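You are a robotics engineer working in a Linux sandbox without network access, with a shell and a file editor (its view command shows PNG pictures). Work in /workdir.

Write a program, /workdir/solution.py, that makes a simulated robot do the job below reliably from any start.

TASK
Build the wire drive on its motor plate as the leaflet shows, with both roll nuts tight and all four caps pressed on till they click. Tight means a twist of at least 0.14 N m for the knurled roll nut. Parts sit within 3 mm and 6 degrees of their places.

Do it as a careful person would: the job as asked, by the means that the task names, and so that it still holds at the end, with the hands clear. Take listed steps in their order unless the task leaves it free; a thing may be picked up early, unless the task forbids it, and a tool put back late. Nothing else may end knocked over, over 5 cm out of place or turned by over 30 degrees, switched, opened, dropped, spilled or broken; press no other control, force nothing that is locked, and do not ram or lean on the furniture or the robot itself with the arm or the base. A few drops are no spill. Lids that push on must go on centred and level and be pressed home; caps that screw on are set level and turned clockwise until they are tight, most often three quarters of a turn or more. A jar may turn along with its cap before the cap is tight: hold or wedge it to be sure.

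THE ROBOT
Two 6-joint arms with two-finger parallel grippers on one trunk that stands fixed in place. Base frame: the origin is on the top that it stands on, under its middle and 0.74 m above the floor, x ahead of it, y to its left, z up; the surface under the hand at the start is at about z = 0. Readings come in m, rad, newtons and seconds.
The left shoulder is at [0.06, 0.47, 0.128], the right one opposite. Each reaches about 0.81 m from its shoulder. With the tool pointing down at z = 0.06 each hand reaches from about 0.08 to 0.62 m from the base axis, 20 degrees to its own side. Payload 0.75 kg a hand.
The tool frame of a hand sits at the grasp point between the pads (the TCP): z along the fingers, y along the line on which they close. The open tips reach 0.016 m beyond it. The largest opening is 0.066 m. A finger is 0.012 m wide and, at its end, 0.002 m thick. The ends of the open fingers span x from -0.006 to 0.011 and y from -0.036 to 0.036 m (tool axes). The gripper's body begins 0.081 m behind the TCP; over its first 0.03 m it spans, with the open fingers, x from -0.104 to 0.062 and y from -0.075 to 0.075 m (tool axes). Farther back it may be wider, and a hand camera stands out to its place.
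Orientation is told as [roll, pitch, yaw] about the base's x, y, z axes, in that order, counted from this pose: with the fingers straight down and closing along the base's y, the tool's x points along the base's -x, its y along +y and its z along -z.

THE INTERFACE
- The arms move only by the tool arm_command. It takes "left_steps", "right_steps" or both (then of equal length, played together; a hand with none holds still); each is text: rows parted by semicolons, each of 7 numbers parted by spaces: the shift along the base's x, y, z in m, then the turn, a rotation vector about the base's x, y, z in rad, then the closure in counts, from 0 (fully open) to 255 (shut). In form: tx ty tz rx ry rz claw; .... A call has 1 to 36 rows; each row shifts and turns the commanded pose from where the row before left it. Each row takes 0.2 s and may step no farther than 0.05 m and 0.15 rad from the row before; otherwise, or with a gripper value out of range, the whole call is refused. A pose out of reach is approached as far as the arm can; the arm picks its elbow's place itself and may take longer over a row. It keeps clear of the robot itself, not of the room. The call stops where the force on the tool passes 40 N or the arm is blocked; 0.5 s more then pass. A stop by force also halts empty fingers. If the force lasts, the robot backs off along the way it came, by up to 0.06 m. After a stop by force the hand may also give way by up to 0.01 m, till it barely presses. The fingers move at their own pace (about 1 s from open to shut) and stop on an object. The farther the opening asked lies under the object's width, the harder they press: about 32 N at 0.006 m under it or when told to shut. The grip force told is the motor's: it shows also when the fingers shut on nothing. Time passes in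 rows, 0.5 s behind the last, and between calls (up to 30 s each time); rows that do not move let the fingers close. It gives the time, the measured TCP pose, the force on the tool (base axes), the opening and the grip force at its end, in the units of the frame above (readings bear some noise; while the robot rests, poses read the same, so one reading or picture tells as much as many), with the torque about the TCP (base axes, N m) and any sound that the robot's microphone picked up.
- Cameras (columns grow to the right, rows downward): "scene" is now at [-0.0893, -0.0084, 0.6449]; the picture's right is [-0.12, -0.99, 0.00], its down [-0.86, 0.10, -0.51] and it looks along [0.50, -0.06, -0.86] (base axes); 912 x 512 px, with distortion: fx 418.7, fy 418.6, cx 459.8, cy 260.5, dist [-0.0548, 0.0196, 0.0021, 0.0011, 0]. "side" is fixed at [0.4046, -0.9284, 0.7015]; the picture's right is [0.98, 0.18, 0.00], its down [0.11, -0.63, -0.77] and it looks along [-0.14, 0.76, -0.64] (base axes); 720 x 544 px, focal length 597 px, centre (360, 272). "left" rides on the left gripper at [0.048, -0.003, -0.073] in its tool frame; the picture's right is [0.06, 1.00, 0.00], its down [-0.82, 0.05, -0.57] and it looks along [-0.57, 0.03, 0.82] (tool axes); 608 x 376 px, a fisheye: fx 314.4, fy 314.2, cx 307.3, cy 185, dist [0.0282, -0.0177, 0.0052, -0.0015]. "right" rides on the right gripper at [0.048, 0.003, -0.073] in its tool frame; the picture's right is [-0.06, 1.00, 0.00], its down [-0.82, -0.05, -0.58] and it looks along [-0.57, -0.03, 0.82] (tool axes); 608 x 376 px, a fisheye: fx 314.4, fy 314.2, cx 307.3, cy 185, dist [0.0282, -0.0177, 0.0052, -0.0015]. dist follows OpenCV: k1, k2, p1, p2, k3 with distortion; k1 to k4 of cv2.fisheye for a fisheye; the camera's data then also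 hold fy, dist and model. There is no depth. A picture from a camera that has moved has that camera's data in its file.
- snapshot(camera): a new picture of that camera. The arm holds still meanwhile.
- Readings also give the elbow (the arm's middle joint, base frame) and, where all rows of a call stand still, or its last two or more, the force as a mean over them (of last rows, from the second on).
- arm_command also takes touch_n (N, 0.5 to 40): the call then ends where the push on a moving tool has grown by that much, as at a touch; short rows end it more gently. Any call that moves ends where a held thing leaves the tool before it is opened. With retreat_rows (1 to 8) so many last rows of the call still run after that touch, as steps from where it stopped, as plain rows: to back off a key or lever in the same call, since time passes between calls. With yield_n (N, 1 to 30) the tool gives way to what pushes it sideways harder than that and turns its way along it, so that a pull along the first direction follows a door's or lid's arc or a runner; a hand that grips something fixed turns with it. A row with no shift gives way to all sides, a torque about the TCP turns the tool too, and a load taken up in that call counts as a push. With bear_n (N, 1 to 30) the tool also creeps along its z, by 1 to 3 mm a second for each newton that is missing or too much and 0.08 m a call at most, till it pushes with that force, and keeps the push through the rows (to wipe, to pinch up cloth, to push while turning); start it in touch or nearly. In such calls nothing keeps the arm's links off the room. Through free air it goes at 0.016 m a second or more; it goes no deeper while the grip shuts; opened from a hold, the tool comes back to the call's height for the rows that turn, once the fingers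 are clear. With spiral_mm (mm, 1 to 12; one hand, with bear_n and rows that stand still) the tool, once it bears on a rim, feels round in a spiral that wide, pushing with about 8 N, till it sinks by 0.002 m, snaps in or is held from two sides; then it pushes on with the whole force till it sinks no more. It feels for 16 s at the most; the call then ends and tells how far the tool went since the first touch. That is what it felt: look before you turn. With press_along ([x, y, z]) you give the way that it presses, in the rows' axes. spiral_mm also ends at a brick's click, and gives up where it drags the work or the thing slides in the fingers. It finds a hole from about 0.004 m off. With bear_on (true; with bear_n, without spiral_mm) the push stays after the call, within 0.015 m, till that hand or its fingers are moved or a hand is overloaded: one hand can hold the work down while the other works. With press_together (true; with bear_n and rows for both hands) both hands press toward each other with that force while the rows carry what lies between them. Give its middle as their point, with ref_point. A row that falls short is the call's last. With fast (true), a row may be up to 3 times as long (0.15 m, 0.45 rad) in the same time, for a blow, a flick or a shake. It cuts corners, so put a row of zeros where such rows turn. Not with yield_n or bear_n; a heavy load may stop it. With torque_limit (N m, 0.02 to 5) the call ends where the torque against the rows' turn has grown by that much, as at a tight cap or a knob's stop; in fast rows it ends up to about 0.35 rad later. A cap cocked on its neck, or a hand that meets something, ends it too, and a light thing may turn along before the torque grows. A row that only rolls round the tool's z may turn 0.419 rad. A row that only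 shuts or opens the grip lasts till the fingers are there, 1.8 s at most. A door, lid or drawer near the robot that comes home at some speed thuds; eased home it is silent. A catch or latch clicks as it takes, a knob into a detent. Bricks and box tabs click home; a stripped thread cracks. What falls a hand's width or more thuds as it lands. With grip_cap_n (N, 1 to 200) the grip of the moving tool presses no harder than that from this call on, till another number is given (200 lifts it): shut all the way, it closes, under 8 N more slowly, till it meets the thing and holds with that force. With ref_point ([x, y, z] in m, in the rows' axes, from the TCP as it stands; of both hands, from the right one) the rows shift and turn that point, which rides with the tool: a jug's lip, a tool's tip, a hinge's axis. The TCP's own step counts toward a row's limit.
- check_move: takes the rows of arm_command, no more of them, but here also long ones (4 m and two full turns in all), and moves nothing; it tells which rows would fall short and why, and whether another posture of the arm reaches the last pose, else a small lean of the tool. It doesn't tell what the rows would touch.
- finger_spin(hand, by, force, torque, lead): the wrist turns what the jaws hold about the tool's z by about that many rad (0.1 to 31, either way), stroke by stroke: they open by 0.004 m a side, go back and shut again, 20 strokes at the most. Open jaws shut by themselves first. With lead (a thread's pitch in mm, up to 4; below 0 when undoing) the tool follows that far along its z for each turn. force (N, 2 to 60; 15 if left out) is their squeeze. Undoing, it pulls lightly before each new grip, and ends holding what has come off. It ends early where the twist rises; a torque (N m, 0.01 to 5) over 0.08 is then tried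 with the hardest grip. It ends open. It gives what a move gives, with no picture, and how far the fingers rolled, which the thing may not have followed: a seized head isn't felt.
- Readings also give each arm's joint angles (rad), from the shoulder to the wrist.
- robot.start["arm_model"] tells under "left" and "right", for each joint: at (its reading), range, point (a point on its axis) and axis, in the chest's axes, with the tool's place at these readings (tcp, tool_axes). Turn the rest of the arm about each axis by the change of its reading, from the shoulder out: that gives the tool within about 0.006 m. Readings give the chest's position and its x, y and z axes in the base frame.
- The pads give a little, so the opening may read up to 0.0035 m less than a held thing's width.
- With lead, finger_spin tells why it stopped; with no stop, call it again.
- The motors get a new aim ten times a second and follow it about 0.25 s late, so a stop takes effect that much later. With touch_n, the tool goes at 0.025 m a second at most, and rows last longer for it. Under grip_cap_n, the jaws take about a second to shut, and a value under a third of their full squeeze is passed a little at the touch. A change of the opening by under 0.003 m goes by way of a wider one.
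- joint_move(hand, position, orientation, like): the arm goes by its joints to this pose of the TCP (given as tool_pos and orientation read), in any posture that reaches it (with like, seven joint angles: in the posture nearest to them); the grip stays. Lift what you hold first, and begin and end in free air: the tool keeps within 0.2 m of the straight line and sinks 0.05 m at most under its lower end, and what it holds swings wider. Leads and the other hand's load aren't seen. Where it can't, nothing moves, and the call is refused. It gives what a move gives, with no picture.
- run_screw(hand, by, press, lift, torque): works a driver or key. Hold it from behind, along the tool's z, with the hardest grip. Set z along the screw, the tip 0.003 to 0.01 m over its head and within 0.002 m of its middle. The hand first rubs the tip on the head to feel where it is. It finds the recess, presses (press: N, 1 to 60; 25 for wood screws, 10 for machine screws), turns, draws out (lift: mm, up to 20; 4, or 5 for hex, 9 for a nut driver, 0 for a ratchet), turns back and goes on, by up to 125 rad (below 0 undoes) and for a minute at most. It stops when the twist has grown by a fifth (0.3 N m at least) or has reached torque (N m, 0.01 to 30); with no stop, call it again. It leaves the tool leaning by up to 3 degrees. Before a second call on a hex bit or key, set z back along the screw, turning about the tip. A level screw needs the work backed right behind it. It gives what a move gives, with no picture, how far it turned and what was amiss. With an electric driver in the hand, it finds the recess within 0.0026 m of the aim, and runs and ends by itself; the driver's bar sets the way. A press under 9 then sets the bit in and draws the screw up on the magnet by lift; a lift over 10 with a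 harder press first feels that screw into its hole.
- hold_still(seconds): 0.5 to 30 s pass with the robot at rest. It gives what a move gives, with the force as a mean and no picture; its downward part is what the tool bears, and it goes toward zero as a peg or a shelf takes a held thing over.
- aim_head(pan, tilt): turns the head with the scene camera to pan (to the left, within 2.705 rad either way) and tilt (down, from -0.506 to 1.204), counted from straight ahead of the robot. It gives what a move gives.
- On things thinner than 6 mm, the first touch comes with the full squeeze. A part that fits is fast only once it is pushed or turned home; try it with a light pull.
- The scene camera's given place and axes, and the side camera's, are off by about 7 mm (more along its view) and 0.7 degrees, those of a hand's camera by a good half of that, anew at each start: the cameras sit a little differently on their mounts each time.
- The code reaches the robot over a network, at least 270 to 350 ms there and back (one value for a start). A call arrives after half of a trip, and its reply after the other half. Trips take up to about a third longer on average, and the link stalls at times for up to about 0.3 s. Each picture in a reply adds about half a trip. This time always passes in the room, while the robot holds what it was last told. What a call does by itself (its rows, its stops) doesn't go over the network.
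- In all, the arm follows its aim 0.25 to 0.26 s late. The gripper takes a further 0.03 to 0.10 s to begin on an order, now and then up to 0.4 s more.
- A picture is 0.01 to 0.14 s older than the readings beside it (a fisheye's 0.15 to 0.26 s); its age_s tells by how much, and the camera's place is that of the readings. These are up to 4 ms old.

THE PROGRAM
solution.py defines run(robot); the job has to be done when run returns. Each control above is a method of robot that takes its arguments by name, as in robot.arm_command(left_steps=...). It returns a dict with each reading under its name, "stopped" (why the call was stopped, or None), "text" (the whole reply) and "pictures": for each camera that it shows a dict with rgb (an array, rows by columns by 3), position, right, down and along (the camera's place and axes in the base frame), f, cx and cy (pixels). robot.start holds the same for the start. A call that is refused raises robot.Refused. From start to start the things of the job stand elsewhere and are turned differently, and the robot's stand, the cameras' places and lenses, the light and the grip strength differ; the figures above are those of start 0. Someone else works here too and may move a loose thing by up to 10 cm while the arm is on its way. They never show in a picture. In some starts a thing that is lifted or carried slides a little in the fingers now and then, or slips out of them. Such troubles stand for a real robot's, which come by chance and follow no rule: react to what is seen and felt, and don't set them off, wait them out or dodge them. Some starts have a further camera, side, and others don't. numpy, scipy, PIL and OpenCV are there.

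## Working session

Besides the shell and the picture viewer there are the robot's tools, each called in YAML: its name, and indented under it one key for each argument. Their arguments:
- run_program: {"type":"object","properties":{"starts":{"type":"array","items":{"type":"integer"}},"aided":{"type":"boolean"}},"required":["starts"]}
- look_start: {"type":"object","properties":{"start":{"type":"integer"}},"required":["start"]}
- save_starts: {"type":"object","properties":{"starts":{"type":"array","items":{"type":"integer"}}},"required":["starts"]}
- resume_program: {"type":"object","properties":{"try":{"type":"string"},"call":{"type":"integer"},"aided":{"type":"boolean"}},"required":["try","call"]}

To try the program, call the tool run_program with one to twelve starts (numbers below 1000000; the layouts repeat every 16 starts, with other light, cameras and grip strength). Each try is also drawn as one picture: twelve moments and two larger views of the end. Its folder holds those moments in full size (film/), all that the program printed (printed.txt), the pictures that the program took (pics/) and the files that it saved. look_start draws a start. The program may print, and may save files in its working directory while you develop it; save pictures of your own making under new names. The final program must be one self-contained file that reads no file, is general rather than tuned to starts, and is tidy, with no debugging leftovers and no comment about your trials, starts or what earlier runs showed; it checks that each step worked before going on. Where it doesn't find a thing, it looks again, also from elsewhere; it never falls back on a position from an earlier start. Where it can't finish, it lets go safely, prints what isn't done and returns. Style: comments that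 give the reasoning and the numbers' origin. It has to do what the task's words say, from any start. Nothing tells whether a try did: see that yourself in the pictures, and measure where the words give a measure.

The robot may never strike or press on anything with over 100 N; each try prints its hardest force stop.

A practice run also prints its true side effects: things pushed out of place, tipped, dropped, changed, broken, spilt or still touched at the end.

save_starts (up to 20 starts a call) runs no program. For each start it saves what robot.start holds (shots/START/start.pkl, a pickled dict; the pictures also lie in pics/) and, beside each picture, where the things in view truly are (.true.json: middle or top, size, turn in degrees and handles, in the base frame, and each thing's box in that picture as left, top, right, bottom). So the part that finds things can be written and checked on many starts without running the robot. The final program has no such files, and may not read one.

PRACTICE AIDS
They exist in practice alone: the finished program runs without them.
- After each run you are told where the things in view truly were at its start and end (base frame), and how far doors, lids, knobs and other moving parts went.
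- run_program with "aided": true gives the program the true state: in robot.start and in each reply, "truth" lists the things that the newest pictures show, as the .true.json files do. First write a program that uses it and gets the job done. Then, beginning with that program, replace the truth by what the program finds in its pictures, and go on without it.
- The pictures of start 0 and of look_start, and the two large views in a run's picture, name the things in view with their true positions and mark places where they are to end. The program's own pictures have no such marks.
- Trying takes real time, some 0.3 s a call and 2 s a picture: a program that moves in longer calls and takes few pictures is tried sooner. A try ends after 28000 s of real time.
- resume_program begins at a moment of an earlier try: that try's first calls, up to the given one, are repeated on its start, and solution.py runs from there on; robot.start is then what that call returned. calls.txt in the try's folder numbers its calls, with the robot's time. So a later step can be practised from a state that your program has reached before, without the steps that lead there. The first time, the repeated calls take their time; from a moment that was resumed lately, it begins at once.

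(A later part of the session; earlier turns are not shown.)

run_program:
  starts: [64,65,66,67,68,69,70,71,72,73,74,75]
  aided: true

```text
start 64: the program ran to its end; ended at 2541 s after 930 calls; force stops 0; side effects: none; picture: runs/025_start64/film.png
truly, at the start (base frame, m): motor pinion middle [0.103, 0.097, 0.012], turned -104.0 degrees; inlet guide middle [0.116, 0.222, 0.015], turned -121.0 degrees; middle guide middle [0.196, -0.221, 0.015], turned -36.0 degrees; outlet guide middle [0.118, -0.34, 0.015], turned 168.0 degrees; drive gear middle [0.555, 0.208, 0.011], turned 159.0 degrees; grooved feed roll middle [0.474, 0.191, 0.006], turned 82.0 degrees; pressure arm middle [0.413, -0.024, 0.015], turned 78.0 degrees; smooth pressure roll middle [0.422, 0.395, 0.006], turned -24.0 degrees; spring tensioner middle [0.365, 0.125, 0.011], turned -171.0 degrees; drive gear middle [0.327, -0.486, 0.011], turned 146.0 degrees; grooved feed roll middle [0.229, -0.53, 0.006], turned 15.0 degrees; pressure arm middle [0.387, -0.286, 0.015], turned 37.0 degrees; smooth pressure roll middle [0.427, -0.104, 0.006], turned -177.0 degrees; spring tensioner middle [0.238, -0.334, 0.011], turned -103.0 degrees; knurled roll nut middle [0.404, 0.313, 0.008], turned 161.0 degrees; pivot cap middle [0.274, 0.233, 0.007], turned 142.0 degrees
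truly, at the end (base frame, m): motor pinion middle [0.241, -0.1, 0.084], turned 180.0 degrees; inlet guide middle [0.116, 0.222, 0.015], turned -121.0 degrees; middle guide middle [0.196, -0.221, 0.015], turned -36.0 degrees; outlet guide middle [0.118, -0.34, 0.015], turned 168.0 degrees; drive gear middle [0.255, -0.06, 0.083], turned 107.0 degrees; grooved feed roll middle [0.255, -0.061, 0.088], turned 5.0 degrees; pressure arm middle [0.413, -0.024, 0.015], turned 78.0 degrees; smooth pressure roll middle [0.422, 0.395, 0.006], turned -24.0 degrees; spring tensioner middle [0.365, 0.125, 0.011], turned -171.0 degrees; drive gear middle [0.255, -0.14, 0.083], turned -135.0 degrees; grooved feed roll middle [0.255, -0.14, 0.088], turned 80.0 degrees; pressure arm middle [0.387, -0.286, 0.015], turned 37.0 degrees; smooth pressure roll middle [0.427, -0.104, 0.006], turned -177.0 degrees; spring tensioner middle [0.238, -0.334, 0.011], turned -103.0 degrees; knurled roll nut middle [0.404, 0.313, 0.008], turned 161.0 degrees; pivot cap middle [0.274, 0.233, 0.007], turned 142.0 degrees
t=2540 real=4908 cpu=935

start 65: the program ran to its end; ended at 2491 s after 1485 calls; force stops 0; side effects: none; picture: runs/025_start65/film.png
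truly, at the start (base frame, m): motor pinion middle [0.467, 0.242, 0.012], turned -180.0 degrees; inlet guide middle [0.619, 0.55, 0.015], turned -148.0 degrees; middle guide middle [0.217, -0.033, 0.015], turned 5.0 degrees; outlet guide middle [0.142, -0.087, 0.015], turned 29.0 degrees; drive gear middle [0.162, 0.586, 0.011], turned 32.0 degrees; grooved feed roll middle [0.29, 0.493, 0.006], turned 59.0 degrees; pressure arm middle [0.431, 0.38, 0.015], turned 118.0 degrees; smooth pressure roll middle [0.455, 0.466, 0.006], turned -178.0 degrees; spring tensioner middle [0.329, 0.381, 0.011], turned -102.0 degrees; drive gear middle [0.373, -0.328, 0.011], turned -97.0 degrees; grooved feed roll middle [0.099, -0.181, 0.006], turned -5.0 degrees; pressure arm middle [0.456, -0.071, 0.015], turned -63.0 degrees; smooth pressure roll middle [0.473, -0.244, 0.006], turned -35.0 degrees; spring tensioner middle [0.282, -0.03, 0.011], turned -126.0 degrees; knurled roll nut middle [0.576, 0.443, 0.008], turned -34.0 degrees; pivot cap middle [0.288, 0.321, 0.007], turned 173.0 degrees
truly, at the end (base frame, m): motor pinion middle [0.291, 0.15, 0.084], turned 179.0 degrees; inlet guide middle [0.325, 0.232, 0.085], turned -90.0 degrees; middle guide middle [0.325, 0.15, 0.085], turned 90.0 degrees; outlet guide middle [0.325, 0.068, 0.085], turned 90.0 degrees; drive gear middle [0.305, 0.19, 0.083], turned -17.0 degrees; grooved feed roll middle [0.305, 0.189, 0.088], turned 0.0 degrees; pressure arm middle [0.364, 0.2, 0.087], turned -89.0 degrees; smooth pressure roll middle [0.344, 0.189, 0.088], turned -163.0 degrees; spring tensioner middle [0.39, 0.234, 0.087], turned -90.0 degrees; drive gear middle [0.305, 0.11, 0.083], turned -25.0 degrees; grooved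 feed roll middle [0.305, 0.109, 0.088], turned 44.0 degrees; pressure arm middle [0.365, 0.099, 0.087], turned -89.0 degrees; smooth pressure roll middle [0.344, 0.109, 0.088], turned 84.0 degrees; spring tensioner middle [0.391, 0.066, 0.087], turned -90.0 degrees; knurled roll nut middle [0.305, 0.19, 0.102], turned -71.0 degrees; pivot cap middle [0.385, 0.17, 0.101], turned 70.0 degrees
t=2491 real=3559 cpu=421

start 66: the program ran to its end; ended at 3210 s after 1800 calls; force stops 0; side effects: none; picture: runs/025_start66/film.png
truly, at the start (base frame, m): motor pinion middle [0.246, 0.396, 0.012], turned -132.0 degrees; inlet guide middle [0.339, 0.257, 0.015], turned -153.0 degrees; middle guide middle [0.375, -0.113, 0.015], turned 90.0 degrees; outlet guide middle [0.2, -0.16, 0.015], turned -125.0 degrees; drive gear middle [0.15, 0.366, 0.011], turned 83.0 degrees; grooved feed roll middle [0.446, 0.137, 0.006], turned -14.0 degrees; pressure arm middle [0.444, 0.28, 0.015], turned 30.0 degrees; smooth pressure roll middle [0.133, 0.26, 0.006], turned -177.0 degrees; spring tensioner middle [0.522, 0.395, 0.011], turned 32.0 degrees; drive gear middle [0.18, 0.091, 0.011], turned -57.0 degrees; grooved feed roll middle [0.335, -0.29, 0.006], turned -150.0 degrees; pressure arm middle [0.342, -0.2, 0.015], turned 92.0 degrees; smooth pressure roll middle [0.25, -0.379, 0.006], turned -6.0 degrees; spring tensioner middle [0.435, -0.489, 0.011], turned -127.0 degrees; knurled roll nut middle [0.314, 0.572, 0.008], turned -101.0 degrees; pivot cap middle [0.471, 0.46, 0.007], turned 74.0 degrees
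truly, at the end (base frame, m): motor pinion middle [0.291, 0.05, 0.084], turned 179.0 degrees; inlet guide middle [0.325, 0.132, 0.085], turned -90.0 degrees; middle guide middle [0.325, 0.05, 0.085], turned 90.0 degrees; outlet guide middle [0.325, -0.032, 0.085], turned 90.0 degrees; drive gear middle [0.305, 0.09, 0.083], turned 66.0 degrees; grooved feed roll middle [0.305, 0.09, 0.088], turned 89.0 degrees; pressure arm middle [0.364, 0.1, 0.087], turned -90.0 degrees; smooth pressure roll middle [0.344, 0.09, 0.088], turned -87.0 degrees; spring tensioner middle [0.39, 0.134, 0.087], turned -90.0 degrees; drive gear middle [0.305, 0.01, 0.083], turned -40.0 degrees; grooved feed roll middle [0.305, 0.01, 0.088], turned -70.0 degrees; pressure arm middle [0.365, -0.001, 0.087], turned -90.0 degrees; smooth pressure roll middle [0.344, 0.01, 0.088], turned 131.0 degrees; spring tensioner middle [0.39, -0.034, 0.087], turned -90.0 degrees; knurled roll nut middle [0.305, 0.09, 0.102], turned -69.0 degrees; pivot cap middle [0.385, 0.07, 0.101], turned 58.0 degrees
t=3210 real=4778 cpu=704

start 67: the program ran to its end; ended at 3876 s after 1918 calls; force stops 0; side effects: none; picture: runs/025_start67/film.png
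truly, at the start (base frame, m): motor pinion middle [0.129, 0.27, 0.012], turned 59.0 degrees; inlet guide middle [0.272, 0.199, 0.015], turned 85.0 degrees; middle guide middle [0.516, -0.351, 0.015], turned 158.0 degrees; outlet guide middle [0.304, -0.331, 0.015], turned 40.0 degrees; drive gear middle [0.351, 0.158, 0.011], turned -48.0 degrees; grooved feed roll middle [0.48, 0.481, 0.006], turned 61.0 degrees; pressure arm middle [0.406, 0.268, 0.015], turned 94.0 degrees; smooth pressure roll middle [0.182, 0.378, 0.006], turned 75.0 degrees; spring tensioner middle [0.319, 0.443, 0.011], turned 0.0 degrees; drive gear middle [0.402, -0.112, 0.011], turned -37.0 degrees; grooved feed roll middle [0.139, -0.045, 0.006], turned 46.0 degrees; pressure arm middle [0.434, -0.27, 0.015], turned -30.0 degrees; smooth pressure roll middle [0.417, 0.039, 0.006], turned 121.0 degrees; spring tensioner middle [0.13, -0.306, 0.011], turned 174.0 degrees; knurled roll nut middle [0.216, 0.252, 0.008], turned 29.0 degrees; pivot cap middle [0.444, 0.387, 0.007], turned -63.0 degrees
truly, at the end (base frame, m): motor pinion middle [0.241, 0.0, 0.084], turned 0.0 degrees; inlet guide middle [0.275, 0.082, 0.085], turned -91.0 degrees; middle guide middle [0.275, 0.0, 0.085], turned -90.0 degrees; outlet guide middle [0.275, -0.082, 0.085], turned 90.0 degrees; drive gear middle [0.255, 0.04, 0.083], turned -18.0 degrees; grooved feed roll middle [0.255, 0.04, 0.088], turned 134.0 degrees; pressure arm middle [0.314, 0.051, 0.087], turned -90.0 degrees; smooth pressure roll middle [0.294, 0.04, 0.088], turned 135.0 degrees; spring tensioner middle [0.319, 0.443, 0.011], turned 0.0 degrees; drive gear middle [0.255, -0.04, 0.083], turned -135.0 degrees; grooved feed roll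 middle [0.255, -0.04, 0.088], turned 31.0 degrees; pressure arm middle [0.314, -0.051, 0.087], turned -90.0 degrees; smooth pressure roll middle [0.294, -0.041, 0.088], turned -86.0 degrees; spring tensioner middle [0.333, -0.061, 0.084], turned -161.0 degrees; knurled roll nut middle [0.255, 0.04, 0.102], turned 116.0 degrees; pivot cap middle [0.335, 0.02, 0.101], turned -107.0 degrees
t=3876 real=5805 cpu=1050

start 68: the program ran to its end; ended at 3473 s after 1706 calls; force stops 0; side effects: none; picture: runs/025_start68/film.png
truly, at the start (base frame, m): motor pinion middle [0.272, 0.421, 0.012], turned -21.0 degrees; inlet guide middle [0.203, 0.369, 0.015], turned -160.0 degrees; middle guide middle [0.384, -0.4, 0.015], turned -158.0 degrees; outlet guide middle [0.286, -0.516, 0.015], turned 173.0 degrees; drive gear middle [0.345, 0.216, 0.011], turned -131.0 degrees; grooved feed roll middle [0.131, 0.239, 0.006], turned 2.0 degrees; pressure arm middle [0.511, 0.246, 0.015], turned 6.0 degrees; smooth pressure roll middle [0.087, 0.054, 0.006], turned 72.0 degrees; spring tensioner middle [0.555, 0.338, 0.011], turned 164.0 degrees; drive gear middle [0.463, -0.012, 0.011], turned 153.0 degrees; grooved feed roll middle [0.189, -0.107, 0.006], turned 11.0 degrees; pressure arm middle [0.185, -0.361, 0.015], turned 111.0 degrees; smooth pressure roll middle [0.457, -0.219, 0.006], turned -19.0 degrees; spring tensioner middle [0.236, -0.235, 0.011], turned 44.0 degrees; knurled roll nut middle [0.453, 0.094, 0.008], turned -33.0 degrees; pivot cap middle [0.337, 0.313, 0.007], turned 171.0 degrees
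truly, at the end (base frame, m): motor pinion middle [0.291, -0.05, 0.084], turned 90.0 degrees; inlet guide middle [0.325, 0.032, 0.085], turned -90.0 degrees; middle guide middle [0.325, -0.05, 0.085], turned -90.0 degrees; outlet guide middle [0.325, -0.132, 0.085], turned 90.0 degrees; drive gear middle [0.305, -0.01, 0.083], turned -59.0 degrees; grooved feed roll middle [0.305, -0.01, 0.088], turned 48.0 degrees; pressure arm middle [0.364, 0.0, 0.087], turned -90.0 degrees; smooth pressure roll middle [0.087, 0.054, 0.006], turned 72.0 degrees; spring tensioner middle [0.555, 0.338, 0.011], turned 164.0 degrees; drive gear middle [0.305, -0.09, 0.083], turned 113.0 degrees; grooved feed roll middle [0.305, -0.09, 0.088], turned -19.0 degrees; pressure arm middle [0.365, -0.101, 0.087], turned -90.0 degrees; smooth pressure roll middle [0.457, -0.219, 0.006], turned -19.0 degrees; spring tensioner middle [0.236, -0.235, 0.011], turned 44.0 degrees; knurled roll nut middle [0.305, -0.01, 0.102], turned 141.0 degrees; pivot cap middle [0.508, -0.099, 0.007], turned -2.0 degrees
t=3473 real=5746 cpu=1037

start 69: the program ran to its end; ended at 3110 s after 1697 calls; force stops 0; side effects: none; picture: runs/025_start69/film.png
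truly, at the start (base frame, m): motor pinion middle [0.364, 0.237, 0.012], turned 153.0 degrees; inlet guide middle [0.142, 0.192, 0.015], turned 76.0 degrees; middle guide middle [0.283, -0.455, 0.015], turned 89.0 degrees; outlet guide middle [-0.021, -0.306, 0.015], turned -48.0 degrees; drive gear middle [0.076, 0.118, 0.011], turned 173.0 degrees; grooved feed roll middle [0.215, 0.099, 0.006], turned 131.0 degrees; pressure arm middle [0.32, -0.105, 0.015], turned -93.0 degrees; smooth pressure roll middle [0.392, 0.164, 0.006], turned 137.0 degrees; spring tensioner middle [0.291, 0.327, 0.011], turned 152.0 degrees; drive gear middle [0.208, -0.392, 0.011], turned -157.0 degrees; grooved feed roll middle [-0.05, -0.202, 0.006], turned -40.0 degrees; pressure arm middle [0.319, -0.25, 0.015], turned 86.0 degrees; smooth pressure roll middle [0.435, -0.423, 0.006], turned -157.0 degrees; spring tensioner middle [0.181, -0.632, 0.011], turned -13.0 degrees; knurled roll nut middle [0.33, 0.08, 0.008], turned -11.0 degrees; pivot cap middle [0.189, 0.231, 0.007], turned -39.0 degrees
truly, at the end (base frame, m): motor pinion middle [0.141, -0.15, 0.084], turned 90.0 degrees; inlet guide middle [0.175, -0.068, 0.085], turned -90.0 degrees; middle guide middle [0.175, -0.15, 0.085], turned 91.0 degrees; outlet guide middle [0.175, -0.232, 0.085], turned 90.0 degrees; drive gear middle [0.155, -0.11, 0.083], turned 149.0 degrees; grooved feed roll middle [0.155, -0.109, 0.088], turned 149.0 degrees; pressure arm middle [0.214, -0.1, 0.087], turned -89.0 degrees; smooth pressure roll middle [0.194, -0.11, 0.088], turned 145.0 degrees; spring tensioner middle [0.24, -0.066, 0.087], turned -90.0 degrees; drive gear middle [0.155, -0.19, 0.083], turned -107.0 degrees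; grooved feed roll middle [0.155, -0.19, 0.088], turned -82.0 degrees; pressure arm middle [0.215, -0.2, 0.087], turned -90.0 degrees; smooth pressure roll middle [0.194, -0.19, 0.088], turned -173.0 degrees; spring tensioner middle [0.24, -0.234, 0.087], turned -90.0 degrees; knurled roll nut middle [0.155, -0.11, 0.102], turned 78.0 degrees; pivot cap middle [0.235, -0.13, 0.101], turned -59.0 degrees
t=3110 real=4693 cpu=707

start 70: the program ran to its end; ended at 2810 s after 1685 calls; force stops 0; side effects: none; picture: runs/025_start70/film.png
truly, at the start (base frame, m): motor pinion middle [0.381, 0.213, 0.012], turned 53.0 degrees; inlet guide middle [0.579, 0.295, 0.015], turned -165.0 degrees; middle guide middle [0.524, -0.428, 0.015], turned -29.0 degrees; outlet guide middle [0.21, -0.526, 0.015], turned -23.0 degrees; drive gear middle [0.399, 0.102, 0.011], turned -78.0 degrees; grooved feed roll middle [0.201, -0.008, 0.006], turned 109.0 degrees; pressure arm middle [0.078, 0.121, 0.015], turned 25.0 degrees; smooth pressure roll middle [0.275, 0.257, 0.006], turned -11.0 degrees; spring tensioner middle [0.463, 0.186, 0.011], turned 165.0 degrees; drive gear middle [0.184, -0.175, 0.011], turned 1.0 degrees; grooved feed roll middle [0.307, -0.51, 0.006], turned -136.0 degrees; pressure arm middle [0.323, -0.353, 0.015], turned 149.0 degrees; smooth pressure roll middle [0.446, -0.215, 0.006], turned -61.0 degrees; spring tensioner middle [0.427, -0.492, 0.011], turned 102.0 degrees; knurled roll nut middle [0.234, 0.161, 0.008], turned 91.0 degrees; pivot cap middle [0.471, -0.092, 0.007], turned -31.0 degrees
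truly, at the end (base frame, m): motor pinion middle [0.291, -0.15, 0.084], turned 0.0 degrees; inlet guide middle [0.325, -0.068, 0.085], turned -89.0 degrees; middle guide middle [0.325, -0.15, 0.085], turned -89.0 degrees; outlet guide middle [0.325, -0.232, 0.085], turned 90.0 degrees; drive gear middle [0.305, -0.11, 0.083], turned -128.0 degrees; grooved feed roll middle [0.305, -0.11, 0.088], turned 128.0 degrees; pressure arm middle [0.365, -0.099, 0.087], turned -90.0 degrees; smooth pressure roll middle [0.344, -0.11, 0.088], turned -102.0 degrees; spring tensioner middle [0.39, -0.067, 0.087], turned -90.0 degrees; drive gear middle [0.305, -0.19, 0.083], turned -23.0 degrees; grooved feed roll middle [0.305, -0.19, 0.088], turned 116.0 degrees; pressure arm middle [0.365, -0.201, 0.087], turned -90.0 degrees; smooth pressure roll middle [0.344, -0.191, 0.088], turned -61.0 degrees; spring tensioner middle [0.391, -0.234, 0.087], turned -90.0 degrees; knurled roll nut middle [0.305, -0.11, 0.102], turned 149.0 degrees; pivot cap middle [0.385, -0.13, 0.101], turned -151.0 degrees
t=2810 real=4110 cpu=525

start 71: the program ran to its end; ended at 4152 s after 2051 calls; force stops 0; side effects: none; picture: runs/025_start71/film.png
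truly, at the start (base frame, m): motor pinion middle [0.424, 0.003, 0.012], turned -142.0 degrees; inlet guide middle [0.077, 0.227, 0.015], turned -156.0 degrees; middle guide middle [0.31, -0.481, 0.015], turned -132.0 degrees; outlet guide middle [0.52, -0.488, 0.015], turned -43.0 degrees; drive gear middle [0.242, 0.105, 0.011], turned 60.0 degrees; grooved feed roll middle [0.233, 0.324, 0.006], turned -163.0 degrees; pressure arm middle [0.433, 0.162, 0.015], turned -146.0 degrees; smooth pressure roll middle [0.358, 0.27, 0.006], turned 108.0 degrees; spring tensioner middle [0.402, 0.407, 0.011], turned 29.0 degrees; drive gear middle [0.143, -0.171, 0.011], turned -169.0 degrees; grooved feed roll middle [0.416, -0.096, 0.006], turned 130.0 degrees; pressure arm middle [0.221, -0.526, 0.015], turned 53.0 degrees; smooth pressure roll middle [0.257, -0.369, 0.006], turned -169.0 degrees; spring tensioner middle [0.344, -0.375, 0.011], turned 77.0 degrees; knurled roll nut middle [0.466, 0.275, 0.008], turned -143.0 degrees; pivot cap middle [0.2, 0.224, 0.007], turned 85.0 degrees
truly, at the end (base frame, m): motor pinion middle [0.241, -0.1, 0.084], turned -91.0 degrees; inlet guide middle [0.275, -0.018, 0.085], turned -91.0 degrees; middle guide middle [0.275, -0.1, 0.085], turned 90.0 degrees; outlet guide middle [0.275, -0.182, 0.085], turned 90.0 degrees; drive gear middle [0.255, -0.06, 0.083], turned 68.0 degrees; grooved feed roll middle [0.255, -0.061, 0.088], turned -176.0 degrees; pressure arm middle [0.314, -0.05, 0.087], turned -89.0 degrees; smooth pressure roll middle [0.294, -0.061, 0.088], turned -55.0 degrees; spring tensioner middle [0.34, -0.016, 0.087], turned -90.0 degrees; drive gear middle [0.255, -0.14, 0.083], turned 171.0 degrees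; grooved feed roll middle [0.255, -0.14, 0.088], turned 108.0 degrees; pressure arm middle [0.315, -0.151, 0.087], turned -90.0 degrees; smooth pressure roll middle [0.295, -0.14, 0.088], turned 147.0 degrees; spring tensioner middle [0.34, -0.185, 0.087], turned -90.0 degrees; knurled roll nut middle [0.255, -0.06, 0.102], turned -116.0 degrees; pivot cap middle [0.335, -0.08, 0.101], turned 97.0 degrees
t=4152 real=6177 cpu=1035

start 72: the program ran to its end; ended at 3464 s after 1866 calls; force stops 0; side effects: none; picture: runs/025_start72/film.png
truly, at the start (base frame, m): motor pinion middle [0.54, 0.227, 0.012], turned 83.0 degrees; inlet guide middle [0.302, 0.369, 0.015], turned -116.0 degrees; middle guide middle [0.469, -0.337, 0.015], turned -8.0 degrees; outlet guide middle [0.123, -0.312, 0.015], turned 70.0 degrees; drive gear middle [0.231, 0.129, 0.011], turned -89.0 degrees; grooved feed roll middle [0.305, 0.128, 0.006], turned 65.0 degrees; pressure arm middle [0.457, 0.127, 0.015], turned -84.0 degrees; smooth pressure roll middle [0.478, 0.363, 0.006], turned 138.0 degrees; spring tensioner middle [0.356, 0.236, 0.011], turned 103.0 degrees; drive gear middle [0.205, -0.32, 0.011], turned -144.0 degrees; grooved feed roll middle [0.287, -0.222, 0.006], turned 14.0 degrees; pressure arm middle [0.557, -0.389, 0.015], turned -122.0 degrees; smooth pressure roll middle [0.473, -0.421, 0.006], turned -7.0 degrees; spring tensioner middle [0.436, -0.564, 0.011], turned -10.0 degrees; knurled roll nut middle [0.28, 0.281, 0.008], turned 6.0 degrees; pivot cap middle [0.476, 0.199, 0.007], turned -30.0 degrees
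truly, at the end (base frame, m): motor pinion middle [0.291, -0.05, 0.084], turned 90.0 degrees; inlet guide middle [0.325, 0.032, 0.085], turned -90.0 degrees; middle guide middle [0.325, -0.05, 0.085], turned 90.0 degrees; outlet guide middle [0.325, -0.132, 0.085], turned 90.0 degrees; drive gear middle [0.305, -0.01, 0.083], turned -86.0 degrees; grooved feed roll middle [0.305, -0.01, 0.088], turned 99.0 degrees; pressure arm middle [0.364, 0.0, 0.087], turned -90.0 degrees; smooth pressure roll middle [0.344, -0.011, 0.088], turned -54.0 degrees; spring tensioner middle [0.39, 0.034, 0.087], turned -90.0 degrees; drive gear middle [0.305, -0.09, 0.083], turned 18.0 degrees; grooved feed roll middle [0.306, -0.09, 0.088], turned 0.0 degrees; pressure arm middle [0.365, -0.1, 0.087], turned -90.0 degrees; smooth pressure roll middle [0.345, -0.09, 0.088], turned -35.0 degrees; spring tensioner middle [0.391, -0.134, 0.087], turned -90.0 degrees; knurled roll nut middle [0.305, -0.01, 0.102], turned 91.0 degrees; pivot cap middle [0.385, -0.03, 0.101], turned -45.0 degrees
t=3464 real=5110 cpu=732

start 73: the program ran to its end; ended at 3224 s after 1736 calls; force stops 0; side effects: none; picture: runs/025_start73/film.png
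truly, at the start (base frame, m): motor pinion middle [0.08, 0.121, 0.012], turned -144.0 degrees; inlet guide middle [0.186, 0.185, 0.015], turned 137.0 degrees; middle guide middle [0.389, -0.481, 0.015], turned -84.0 degrees; outlet guide middle [0.467, -0.434, 0.015], turned -69.0 degrees; drive gear middle [0.204, 0.259, 0.011], turned -116.0 degrees; grooved feed roll middle [0.37, 0.044, 0.006], turned -167.0 degrees; pressure arm middle [0.566, 0.17, 0.015], turned -80.0 degrees; smooth pressure roll middle [0.455, 0.094, 0.006], turned -97.0 degrees; spring tensioner middle [0.457, 0.295, 0.011], turned -117.0 degrees; drive gear middle [0.462, -0.093, 0.011], turned -81.0 degrees; grooved feed roll middle [0.464, -0.535, 0.006], turned -172.0 degrees; pressure arm middle [0.166, -0.282, 0.015], turned 97.0 degrees; smooth pressure roll middle [0.32, -0.338, 0.006], turned -139.0 degrees; spring tensioner middle [0.396, -0.359, 0.011], turned -173.0 degrees; knurled roll nut middle [0.252, -0.012, 0.008], turned -130.0 degrees; pivot cap middle [0.348, 0.206, 0.007], turned 130.0 degrees
truly, at the end (base frame, m): motor pinion middle [0.291, -0.15, 0.084], turned 180.0 degrees; inlet guide middle [0.325, -0.068, 0.085], turned -89.0 degrees; middle guide middle [0.325, -0.15, 0.085], turned 90.0 degrees; outlet guide middle [0.325, -0.232, 0.085], turned 90.0 degrees; drive gear middle [0.305, -0.11, 0.083], turned -140.0 degrees; grooved feed roll middle [0.306, -0.11, 0.088], turned -117.0 degrees; pressure arm middle [0.365, -0.099, 0.087], turned -90.0 degrees; smooth pressure roll middle [0.345, -0.109, 0.088], turned 172.0 degrees; spring tensioner middle [0.457, 0.295, 0.011], turned -117.0 degrees; drive gear middle [0.305, -0.19, 0.083], turned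 128.0 degrees; grooved feed roll middle [0.305, -0.19, 0.088], turned -95.0 degrees; pressure arm middle [0.365, -0.201, 0.087], turned -90.0 degrees; smooth pressure roll middle [0.345, -0.19, 0.088], turned 162.0 degrees; spring tensioner middle [0.39, -0.224, 0.081], turned -1.0 degrees; knurled roll nut middle [0.305, -0.11, 0.102], turned -88.0 degrees; pivot cap middle [0.385, -0.13, 0.101], turned 85.0 degrees
t=3224 real=5004 cpu=711

start 74: the program ran to its end; ended at 3891 s after 2013 calls; force stops 0; side effects: none; picture: runs/025_start74/film.png
truly, at the start (base frame, m): motor pinion middle [0.32, 0.283, 0.012], turned -104.0 degrees; inlet guide middle [0.27, 0.076, 0.015], turned -149.0 degrees; middle guide middle [0.354, -0.47, 0.015], turned -91.0 degrees; outlet guide middle [0.559, -0.377, 0.015], turned -15.0 degrees; drive gear middle [0.356, 0.141, 0.011], turned 169.0 degrees; grooved feed roll middle [0.178, 0.251, 0.006], turned 45.0 degrees; pressure arm middle [0.408, 0.257, 0.015], turned 161.0 degrees; smooth pressure roll middle [0.197, 0.064, 0.006], turned 86.0 degrees; spring tensioner middle [0.243, 0.406, 0.011], turned 93.0 degrees; drive gear middle [0.431, -0.398, 0.011], turned 94.0 degrees; grooved feed roll middle [0.313, -0.308, 0.006], turned -130.0 degrees; pressure arm middle [0.239, -0.565, 0.015], turned -103.0 degrees; smooth pressure roll middle [0.31, -0.432, 0.006], turned 92.0 degrees; spring tensioner middle [0.345, -0.538, 0.011], turned 133.0 degrees; knurled roll nut middle [0.415, -0.012, 0.008], turned 131.0 degrees; pivot cap middle [0.254, 0.336, 0.007], turned 68.0 degrees
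truly, at the end (base frame, m): motor pinion middle [0.241, -0.1, 0.084], turned -180.0 degrees; inlet guide middle [0.275, -0.018, 0.085], turned -90.0 degrees; middle guide middle [0.275, -0.1, 0.085], turned -90.0 degrees; outlet guide middle [0.275, -0.182, 0.085], turned 90.0 degrees; drive gear middle [0.255, -0.06, 0.083], turned 150.0 degrees; grooved feed roll middle [0.256, -0.06, 0.088], turned 31.0 degrees; pressure arm middle [0.315, -0.049, 0.087], turned -90.0 degrees; smooth pressure roll middle [0.295, -0.06, 0.088], turned -7.0 degrees; spring tensioner middle [0.34, -0.016, 0.087], turned -90.0 degrees; drive gear middle [0.255, -0.14, 0.083], turned 168.0 degrees; grooved feed roll middle [0.255, -0.14, 0.088], turned -100.0 degrees; pressure arm middle [0.315, -0.15, 0.087], turned -90.0 degrees; smooth pressure roll middle [0.294, -0.14, 0.088], turned 45.0 degrees; spring tensioner middle [0.34, -0.185, 0.087], turned -90.0 degrees; knurled roll nut middle [0.255, -0.06, 0.102], turned 126.0 degrees; pivot cap middle [0.335, -0.08, 0.101], turned 43.0 degrees
t=3891 real=5751 cpu=964

start 75: the program ran to its end; ended at 3373 s after 1791 calls; force stops 0; side effects: none; picture: runs/025_start75/film.png
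truly, at the start (base frame, m): motor pinion middle [0.52, 0.223, 0.012], turned 132.0 degrees; inlet guide middle [0.325, 0.345, 0.015], turned -20.0 degrees; middle guide middle [0.412, -0.299, 0.015], turned -10.0 degrees; outlet guide middle [0.23, -0.414, 0.015], turned 147.0 degrees; drive gear middle [0.177, 0.305, 0.011], turned -4.0 degrees; grooved feed roll middle [0.404, 0.33, 0.006], turned 107.0 degrees; pressure arm middle [0.416, 0.246, 0.015], turned -94.0 degrees; smooth pressure roll middle [0.481, -0.187, 0.006], turned -68.0 degrees; spring tensioner middle [0.457, 0.13, 0.011], turned -166.0 degrees; drive gear middle [0.448, -0.375, 0.011], turned 86.0 degrees; grooved feed roll middle [0.097, -0.29, 0.006], turned 23.0 degrees; pressure arm middle [0.19, -0.038, 0.015], turned 101.0 degrees; smooth pressure roll middle [0.279, -0.284, 0.006], turned -114.0 degrees; spring tensioner middle [0.571, -0.521, 0.011], turned 12.0 degrees; knurled roll nut middle [0.291, 0.258, 0.008], turned 72.0 degrees; pivot cap middle [0.355, 0.143, 0.007], turned -13.0 degrees
truly, at the end (base frame, m): motor pinion middle [0.291, -0.05, 0.084], turned 180.0 degrees; inlet guide middle [0.325, 0.031, 0.085], turned -90.0 degrees; middle guide middle [0.325, -0.05, 0.085], turned 90.0 degrees; outlet guide middle [0.325, -0.132, 0.085], turned 90.0 degrees; drive gear middle [0.305, -0.01, 0.083], turned -4.0 degrees; grooved feed roll middle [0.305, -0.01, 0.088], turned 110.0 degrees; pressure arm middle [0.365, 0.0, 0.087], turned -90.0 degrees; smooth pressure roll middle [0.345, -0.01, 0.088], turned 128.0 degrees; spring tensioner middle [0.391, 0.034, 0.087], turned -90.0 degrees; drive gear middle [0.305, -0.09, 0.083], turned 128.0 degrees; grooved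 feed roll middle [0.305, -0.09, 0.088], turned 3.0 degrees; pressure arm middle [0.364, -0.101, 0.087], turned -91.0 degrees; smooth pressure roll middle [0.344, -0.09, 0.088], turned -172.0 degrees; spring tensioner middle [0.39, -0.135, 0.087], turned -90.0 degrees; knurled roll nut middle [0.305, -0.01, 0.102], turned -85.0 degrees; pivot cap middle [0.385, -0.03, 0.101], turned -26.0 degrees
t=3373 real=5308 cpu=818
```

```bash
cd /workdir; for d in runs/025_*; do echo "== $d"; grep -E '!!|DROP|TILT|ON PLATE|Trace' $d/full.txt | grep -v "borne" | grep -v "found" | cut -c1-170 | awk '{k=$0; sub(/^\[[0-9]+\]/,"",k); if(k==p){n++}else{if(n)print "   x"n+1; n=0; print}; p=k}' | head -30; done
```

```text
== runs/025_start64
[139] !! Setback: FUMBLE over plate
[140]    DROP from [ 0.229 -0.1    0.138] motor pinion
[236] ## motor pinion [ 0.158 -0.085] TILT 122 -> 25 right cost 8.6 lean -80 [ 0.106 -0.092] t=730 real=1518 cpu=251
[239] !! Setback: the motor pinion lies otherwise than it seemed
[438] ON PLATE motor pinion 0.32 [ 0.16  -0.081  0.017] tilt 90 12 [([0.159, -0.082, 0.018], 90)] t=1397 real=2946 cpu=550
[438] ## motor pinion [ 0.148 -0.081] TILT 90 -> 35 right cost 7.1 lean -90 [ 0.073 -0.135] t=1397 real=2954 cpu=553
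[487] !! Setback: the right arm stopped: stopped in row 2 (right hand): the held thing left the tool; the commanded pose is now the measured one
[489]    DROP from [ 0.078 -0.134  0.062] motor pinion
[543] !! Setback: the right arm stopped: stopped (right hand): the held thing left the tool; the commanded pose is now the measured one
[545]    DROP from [ 0.329 -0.486  0.05 ] drive gear
[642] !! Setback: the right arm stopped: stopped in row 9 (right hand): the held thing left the tool; the commanded pose is now the measured one
[644]    DROP from [ 0.303 -0.502  0.097] feed roll
[739] !! Setback: FUMBLE over plate
[740]    DROP from [ 0.264 -0.155  0.144] roll nut
[925] ON PLATE roll nut 0.45 [ 0.28  -0.174  0.081] tilt 40 12 [([0.404, 0.313, 0.008], 0)] t=2467 real=4677 cpu=884
[925] ## roll nut [ 0.28  -0.179] TILT 40 -> 25 right cost 17.0 lean -80 [ 0.077 -0.165] t=2467 real=4704 cpu=890
[928] !! Setback: there is less room around the roll nut than it seemed
[928] !! Setback: no hand can get at the roll nut
   x14
[928] !! Can't finish: 16 attempts in a row went wrong
[928] !! Not fitted: roll nut, roll nut, outlet guide, middle guide, inlet guide, yellow pressure arm, orange pressure arm, pivot cap, pivot cap, pressure roll, pressure 
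== runs/025_start65
[130] !! Setback: there is less room around the motor pinion than it seemed
[440] !! Setback: the roll nut has tipped in the fingers
[822] !! Setback: FUMBLE over plate
[823]    DROP from [0.329 0.048 0.127] outlet guide
[829] ## outlet guide [ 0.35  -0.053] TILT 180 -> 100 right cost 23.3 lean -150 [ 0.328 -0.134] t=1499 real=2323 cpu=260
[863] ## outlet guide [ 0.328 -0.133] TILT 90 -> 10 left cost 4.4 lean 60 [0.143 0.07 ] t=1573 real=2488 cpu=285
[934] !! Setback: the middle guide is not where it seemed to be
[1483] !! The wire drive is built, and 4 caps were heard to click home.
== runs/025_start66
[191] !! Setback: the drive gear has slipped in the fingers
[270] !! Setback: FUMBLE over plate
[271]    DROP from [0.285 0.018 0.132] feed roll
[780] !! Setback: FUMBLE over plate
[781]    DROP from [0.34  0.052 0.133] middle guide
[942] ON PLATE middle guide 0.66 [0.364 0.029 0.076] tilt 91 12 [([0.37, 0.033, 0.077], 90)] t=1741 real=2848 cpu=447
[942] ## middle guide [0.373 0.041] TILT 91 -> 90 left cost 43.8 lean 90 [0.14 0.06] t=1741 real=2849 cpu=447
[973] ## middle guide [0.139 0.059] TILT 90 -> 20 left cost 6.0 lean 70 [0.137 0.079] t=1816 real=2913 cpu=458
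[1006] ## middle guide [0.133 0.081] TILT 90 -> 15 left cost 6.6 lean -70 [0.137 0.077] t=1878 real=2973 cpu=467
[1009] !! Setback: the middle guide lies otherwise than it seemed
[1009] ## middle guide [0.177 0.084] TILT 90 -> 90 right cost 21.7 lean 90 [ 0.14  -0.015] t=1889 real=2989 cpu=470
[1014] !! Setback: the middle guide lies otherwise than it seemed
[1014] ## middle guide [0.194 0.085] TILT 90 -> 90 right cost 36.6 lean 90 [ 0.155 -0.015] t=1904 real=3008 cpu=474
[1044] ## middle guide [ 0.156 -0.014] TILT 90 -> 20 right cost 6.0 lean 70 [ 0.122 -0.109] t=1946 real=3077 cpu=487
[1080] !! Setback: the middle guide lies otherwise than it seemed
[1080] ## middle guide [ 0.12 -0.11] TILT 180 -> 95 right cost 22.7 lean -150 [ 0.138 -0.127] t=2024 real=3208 cpu=508
[1085] !! Setback: the middle guide lies otherwise than it seemed
   x2
[1088] ## middle guide [ 0.12  -0.109] TILT 180 -> 95 right cost 24.2 lean 140 [ 0.125 -0.105] t=2059 real=3257 cpu=517
[1123] ## middle guide [ 0.124 -0.146] TILT 67 -> 0 right cost 2.7 lean -50 [ 0.125 -0.135] t=2109 real=3333 cpu=528
[1479] !! Setback: FUMBLE over plate
[1480]    DROP from [ 0.322 -0.004  0.138] roll cap
[1663] ON PLATE roll cap 0.67 [ 0.322 -0.004  0.1  ] tilt 0 12 [] t=3000 real=4538 cpu=680
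[1798] !! The wire drive is built, and 4 caps were heard to click home.
== runs/025_start67
[293] !! Setback: FUMBLE over plate
[294]    DROP from [0.26  0.034 0.131] feed roll
[500] ON PLATE feed roll 0.79 [0.285 0.045 0.083] tilt 25 12 [([0.291, 0.046, 0.084], 26), ([0.255, -0.04, 0.088], 0)] t=1147 real=2201 cpu=362
[500] ## feed roll [0.283 0.045] TILT 25 -> 0 left cost 3.2 lean -20 [0.08  0.165] t=1147 real=2215 cpu=365
[1032] !! Setback: FUMBLE over plate
[1033]    DROP from [0.278 0.083 0.13 ] inlet guide
[1245] ON PLATE inlet guide 0.75 [0.293 0.062 0.086] tilt 99 12 [([0.298, 0.063, 0.087], 98)] t=2647 real=4633 cpu=793
[1245] ## inlet guide [0.276 0.061] TILT 99 -> 90 right cost 47.6 lean -80 [ 0.103 -0.135] t=2647 real=4634 cpu=793
[1279] ## inlet guide [ 0.099 -0.137] TILT 90 -> 15 right cost 4.5 lean -70 [ 0.077 -0.148] t=2736 real=4721 cpu=805
[1351] !! Setback: the yellow pressure arm lies otherwise than it seemed
[1701] !! Setback: FUMBLE over plate
[1702]    DROP from [ 0.316 -0.069  0.126] spring tensioner
[1916] ON PLATE spring tensioner 0.65 [ 0.327 -0.062  0.083] tilt 21 12 [([0.319, 0.443, 0.011], 0), ([0.333, -0.061, 0.084], 69)] t=3836 real=5787 cpu=1046
[1916] !! Setback: no hand can get at the spring tensioner
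   x15
[1916] !! Can't finish: 16 attempts in a row went wrong
[1916] !! Not fitted: spring tensioner, spring tensioner
== runs/025_start68
[138] !! Setback: the motor pinion has tipped in the fingers
[252] !! Setback: FUMBLE over plate
[253]    DROP from [ 0.325 -0.014  0.14 ] drive gear
[418] ON PLATE drive gear 0.83 [ 0.33  -0.015  0.095] tilt 35 12 [([0.331, -0.014, 0.097], 36), ([0.305, -0.09, 0.083], 0)] t=944 real=2290 cpu=379
[418] ## drive gear [ 0.324 -0.013] TILT 35 -> 0 right cost 1.7 lean -30 [ 0.095 -0.165] t=944 real=2324 cpu=387
[1048] !! Setback: FUMBLE over plate
[1049]    DROP from [ 0.363 -0.054  0.144] yellow pressure arm
[1223] ON PLATE yellow pressure arm 0.83 [ 0.362 -0.076  0.086] tilt 3 12 [([0.511, 0.246, 0.015], 0), ([0.362, -0.075, 0.086], 3)] t=2427 real=4745 cpu=815
[1357] !! Setback: FUMBLE over plate
[1358]    DROP from [ 0.396 -0.039  0.144] pivot cap
[1526] ON PLATE pivot cap 0.21 [ 0.316 -0.117  0.097] tilt 74 12 [([0.508, -0.099, 0.007], 0)] t=3012 real=5340 cpu=938
[1704] ON PLATE pivot cap 0.25 [ 0.314 -0.122  0.095] tilt 79 12 [([0.508, -0.099, 0.007], 0)] t=3434 real=5732 cpu=1037
[1704] !! Not fitted: pivot cap, pressure roll, pressure roll, roll cap, roll cap, spring tensioner, spring tensioner
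== runs/025_start69
[525] !! Setback: the roll nut is not between the fingers
[900] !! Setback: FUMBLE over plate
[901]    DROP from [ 0.223 -0.13   0.147] orange pressure arm
[1081] ON PLATE orange pressure arm 0.78 [ 0.2   -0.183  0.094] tilt 14 12 [([0.194, -0.182, 0.094], 14), ([0.215, -0.201, 0.087], 0)] t=2035 real=3176 cpu=510
[1081] ## orange pressure arm [ 0.201 -0.148] TILT 14 -> 0 right cost 3.1 lean 10 [ 0.319 -0.411] t=2035 real=3189 cpu=512
[1289] !! Setback: FUMBLE over plate
[1290]    DROP from [ 0.184 -0.108  0.139] pressure roll
[1475] ON PLATE pressure roll 0.78 [ 0.186 -0.107  0.112] tilt 18 12 [([0.179, -0.107, 0.113], 18), ([0.195, -0.19, 0.088], 0)] t=2772 real=4214 cpu=657
[1475] ## pressure roll [ 0.184 -0.108] TILT 18 -> 0 right cost 1.3 lean -10 [ 0.365 -0.42 ] t=2772 real=4254 cpu=667
[1695] !! The wire drive is built, and 4 caps were heard to click home.
== runs/025_start70
[299] !! Setback: FUMBLE over plate
[300]    DROP from [ 0.311 -0.183  0.132] feed roll
[444] ON PLATE feed roll 0.83 [ 0.342 -0.138  0.082] tilt 22 12 [([0.201, -0.008, 0.006], 0), ([0.341, -0.138, 0.083], 158)] t=971 real=2004 cpu=314
[444] ## feed roll [ 0.34  -0.138] TILT 22 -> 0 right cost 3.3 lean -20 [ 0.14 -0.12] t=971 real=2016 cpu=317
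[564] !! Setback: the feed roll has tipped in the fingers
[1683] !! The wire drive is built, and 4 caps were heard to click home.
== runs/025_start71
[120] !! Setback: there is less room around the motor pinion than it seemed
[139] !! Setback: FUMBLE over plate
[140]    DROP from [ 0.25  -0.113  0.136] motor pinion
[335] ON PLATE motor pinion 0.63 [ 0.252 -0.122  0.086] tilt 91 12 [([0.253, -0.121, 0.088], 90)] t=1014 real=2204 cpu=383
[335] ## motor pinion [ 0.241 -0.118] TILT 91 -> 10 right cost 9.1 lean -60 [ 0.124 -0.062] t=1014 real=2215 cpu=385
[371] !! Setback: the motor pinion lies otherwise than it seemed
[536] !! Setback: the feed roll has tipped in the fingers
[1110] !! Setback: FUMBLE over plate
[1111]    DROP from [ 0.282 -0.113  0.131] middle guide
[1285] ON PLATE middle guide 0.63 [ 0.316 -0.124  0.076] tilt 91 12 [([0.316, -0.123, 0.077], 90)] t=2781 real=4940 cpu=827
[1285] ## middle guide [ 0.321 -0.11 ] TILT 91 -> 20 right cost 29.6 lean 70 [ 0.077 -0.154] t=2781 real=4941 cpu=828
[1319] ## middle guide [ 0.077 -0.154] TILT 90 -> 15 right cost 6.1 lean -70 [ 0.077 -0.152] t=2860 real=4997 cpu=833
[1530] !! Setback: FUMBLE over plate
[1531]    DROP from [ 0.355 -0.106  0.138] pivot cap
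[1709] ON PLATE pivot cap 0.56 [ 0.363 -0.119  0.078] tilt 91 12 [([0.2, 0.224, 0.007], 0)] t=3617 real=5688 cpu=974
[1709] ## pivot cap [ 0.367 -0.114] TILT 91 -> 40 right cost 11.4 lean -90 [ 0.076 -0.152] t=3617 real=5689 cpu=976
[2049] !! The wire drive is built, and 4 caps were heard to click home.
== runs/025_start72
[164] !! Setback: FUMBLE over plate
[165]    DROP from [ 0.322 -0.089  0.146] drive gear
[365] ON PLATE drive gear 0.82 [ 0.336 -0.092  0.082] tilt 0 12 [([0.231, 0.129, 0.011], 0), ([0.338, -0.09, 0.083], 0)] t=965 real=2128 cpu=374
[1031] !! Setback: FUMBLE over plate
[1032]    DROP from [0.305 0.048 0.129] inlet guide
[1041] ## inlet guide [0.317 0.27 ] TILT 90 -> 5 left cost 4.1 lean -60 [0.32  0.308] t=2053 real=3329 cpu=499
[1044] !! Setback: the inlet guide lies otherwise than it seemed
[1044] ## inlet guide [0.317 0.292] TILT 147 -> 65 left cost 19.6 lean -120 [0.335 0.362] t=2070 real=3375 cpu=509
[1079] ## inlet guide [0.333 0.34 ] TILT 180 -> 95 left cost 22.2 lean -150 [0.335 0.359] t=2142 real=3468 cpu=525
[1112] ## inlet guide [0.355 0.385] TILT 90 -> 5 left cost 5.4 lean -60 [0.358 0.361] t=2206 real=3565 cpu=540
[1433] !! Setback: the left arm stopped: stopped in row 2 (left hand): the held thing left the tool; the commanded pose is now the measured one
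[1435]    DROP from [0.481 0.358 0.053] pressure roll
[1499] !! Setback: FUMBLE over plate
[1500]    DROP from [ 0.315 -0.092  0.136] roll cap
[1678] ON PLATE roll cap 0.64 [ 0.33  -0.089  0.104] tilt 90 12 [] t=3161 real=4841 cpu=699
[1678] ## roll cap [ 0.323 -0.09 ] TILT 90 -> 35 right cost 6.4 lean -90 [ 0.137 -0.092] t=3161 real=4852 cpu=702
[1864] !! The wire drive is built, and 4 caps were heard to click home.
== runs/025_start73
[406] !! Setback: FUMBLE over plate
[407]    DROP from [ 0.297 -0.173  0.143] roll nut
[568] ON PLATE roll nut 0.65 [ 0.295 -0.169  0.1  ] tilt 8 12 [([0.252, -0.012, 0.008], 0)] t=1264 real=2654 cpu=397
[568] ## roll nut [ 0.295 -0.17 ] TILT 8 -> 0 right cost 2.1 lean -10 [ 0.125 -0.15 ] t=1264 real=2672 cpu=402
[1105] !! Setback: FUMBLE over plate
[1106]    DROP from [ 0.372 -0.179  0.147] yellow pressure arm
[1567] !! Setback: FUMBLE over plate
[1568]    DROP from [ 0.388 -0.231  0.128] spring tensioner
[1734] ON PLATE spring tensioner 0.67 [ 0.389 -0.224  0.079] tilt 179 12 [([0.457, 0.295, 0.011], 0), ([0.39, -0.224, 0.081], 45)] t=3185 real=4985 cpu=709
[1734] !! Setback: no hand can get at the spring tensioner
   x15
[1734] !! Can't finish: 16 attempts in a row went wrong
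[1734] !! Not fitted: spring tensioner, spring tensioner
== runs/025_start74
[272] !! Setback: the feed roll is stuck 5 mm over its seat
[290] !! Setback: the feed roll has tipped in the fingers
[408] !! Setback: FUMBLE over plate
[409]    DROP from [ 0.266 -0.079  0.129] feed roll
[584] ON PLATE feed roll 0.82 [ 0.268 -0.085  0.092] tilt 27 12 [([0.268, -0.082, 0.093], 28), ([0.255, -0.14, 0.088], 0)] t=1189 real=2367 cpu=373
[584] ## feed roll [ 0.267 -0.083] TILT 27 -> 0 right cost 3.0 lean 20 [ 0.095 -0.135] t=1189 real=2381 cpu=375
[1020] !! Setback: FUMBLE over plate
[1021]    DROP from [ 0.293 -0.201  0.138] outlet guide
[1187] ON PLATE outlet guide 0.65 [ 0.3   -0.193  0.075] tilt 86 12 [([0.3, -0.189, 0.076], 90)] t=2457 real=4269 cpu=728
[1187] ## outlet guide [ 0.286 -0.202] TILT 86 -> 90 right cost 43.3 lean -90 [ 0.088 -0.18 ] t=2457 real=4271 cpu=728
[1221] ## outlet guide [ 0.089 -0.177] TILT 90 -> 10 left cost 5.6 lean 60 [0.118 0.147] t=2539 real=4387 cpu=743
[1577] !! Setback: FUMBLE over plate
[1578]    DROP from [ 0.297 -0.146  0.14 ] pressure roll
[1745] ON PLATE pressure roll 0.66 [ 0.324 -0.16   0.088] tilt 90 12 [([0.197, 0.064, 0.006], 0), ([0.325, -0.156, 0.089], 90)] t=3472 real=5379 cpu=914
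[1745] ## pressure roll [ 0.319 -0.164] TILT 90 -> 15 right cost 26.8 lean -70 [ 0.078 -0.165] t=3472 real=5382 cpu=916
[2011] !! The wire drive is built, and 4 caps were heard to click home.
== runs/025_start75
[594] !! Setback: FUMBLE over plate
[595]    DROP from [0.293 0.01  0.143] roll nut
[769] ON PLATE roll nut 0.70 [0.292 0.007 0.101] tilt 2 12 [([0.292, 0.0, 0.102], 2)] t=1583 real=2839 cpu=411
[1118] !! Setback: FUMBLE over plate
[1119]    DROP from [ 0.402 -0.021  0.148] orange pressure arm
[1287] ON PLATE orange pressure arm 0.82 [0.391 0.018 0.086] tilt 3 12 [([0.392, 0.009, 0.086], 3), ([0.364, -0.101, 0.087], 0)] t=2627 real=4459 cpu=726
[1653] !! Setback: the spring tensioner has tipped in the fingers
[1726] !! Setback: the spring tensioner is not where it seemed to be
[1789] !! The wire drive is built, and 4 caps were heard to click home.
```

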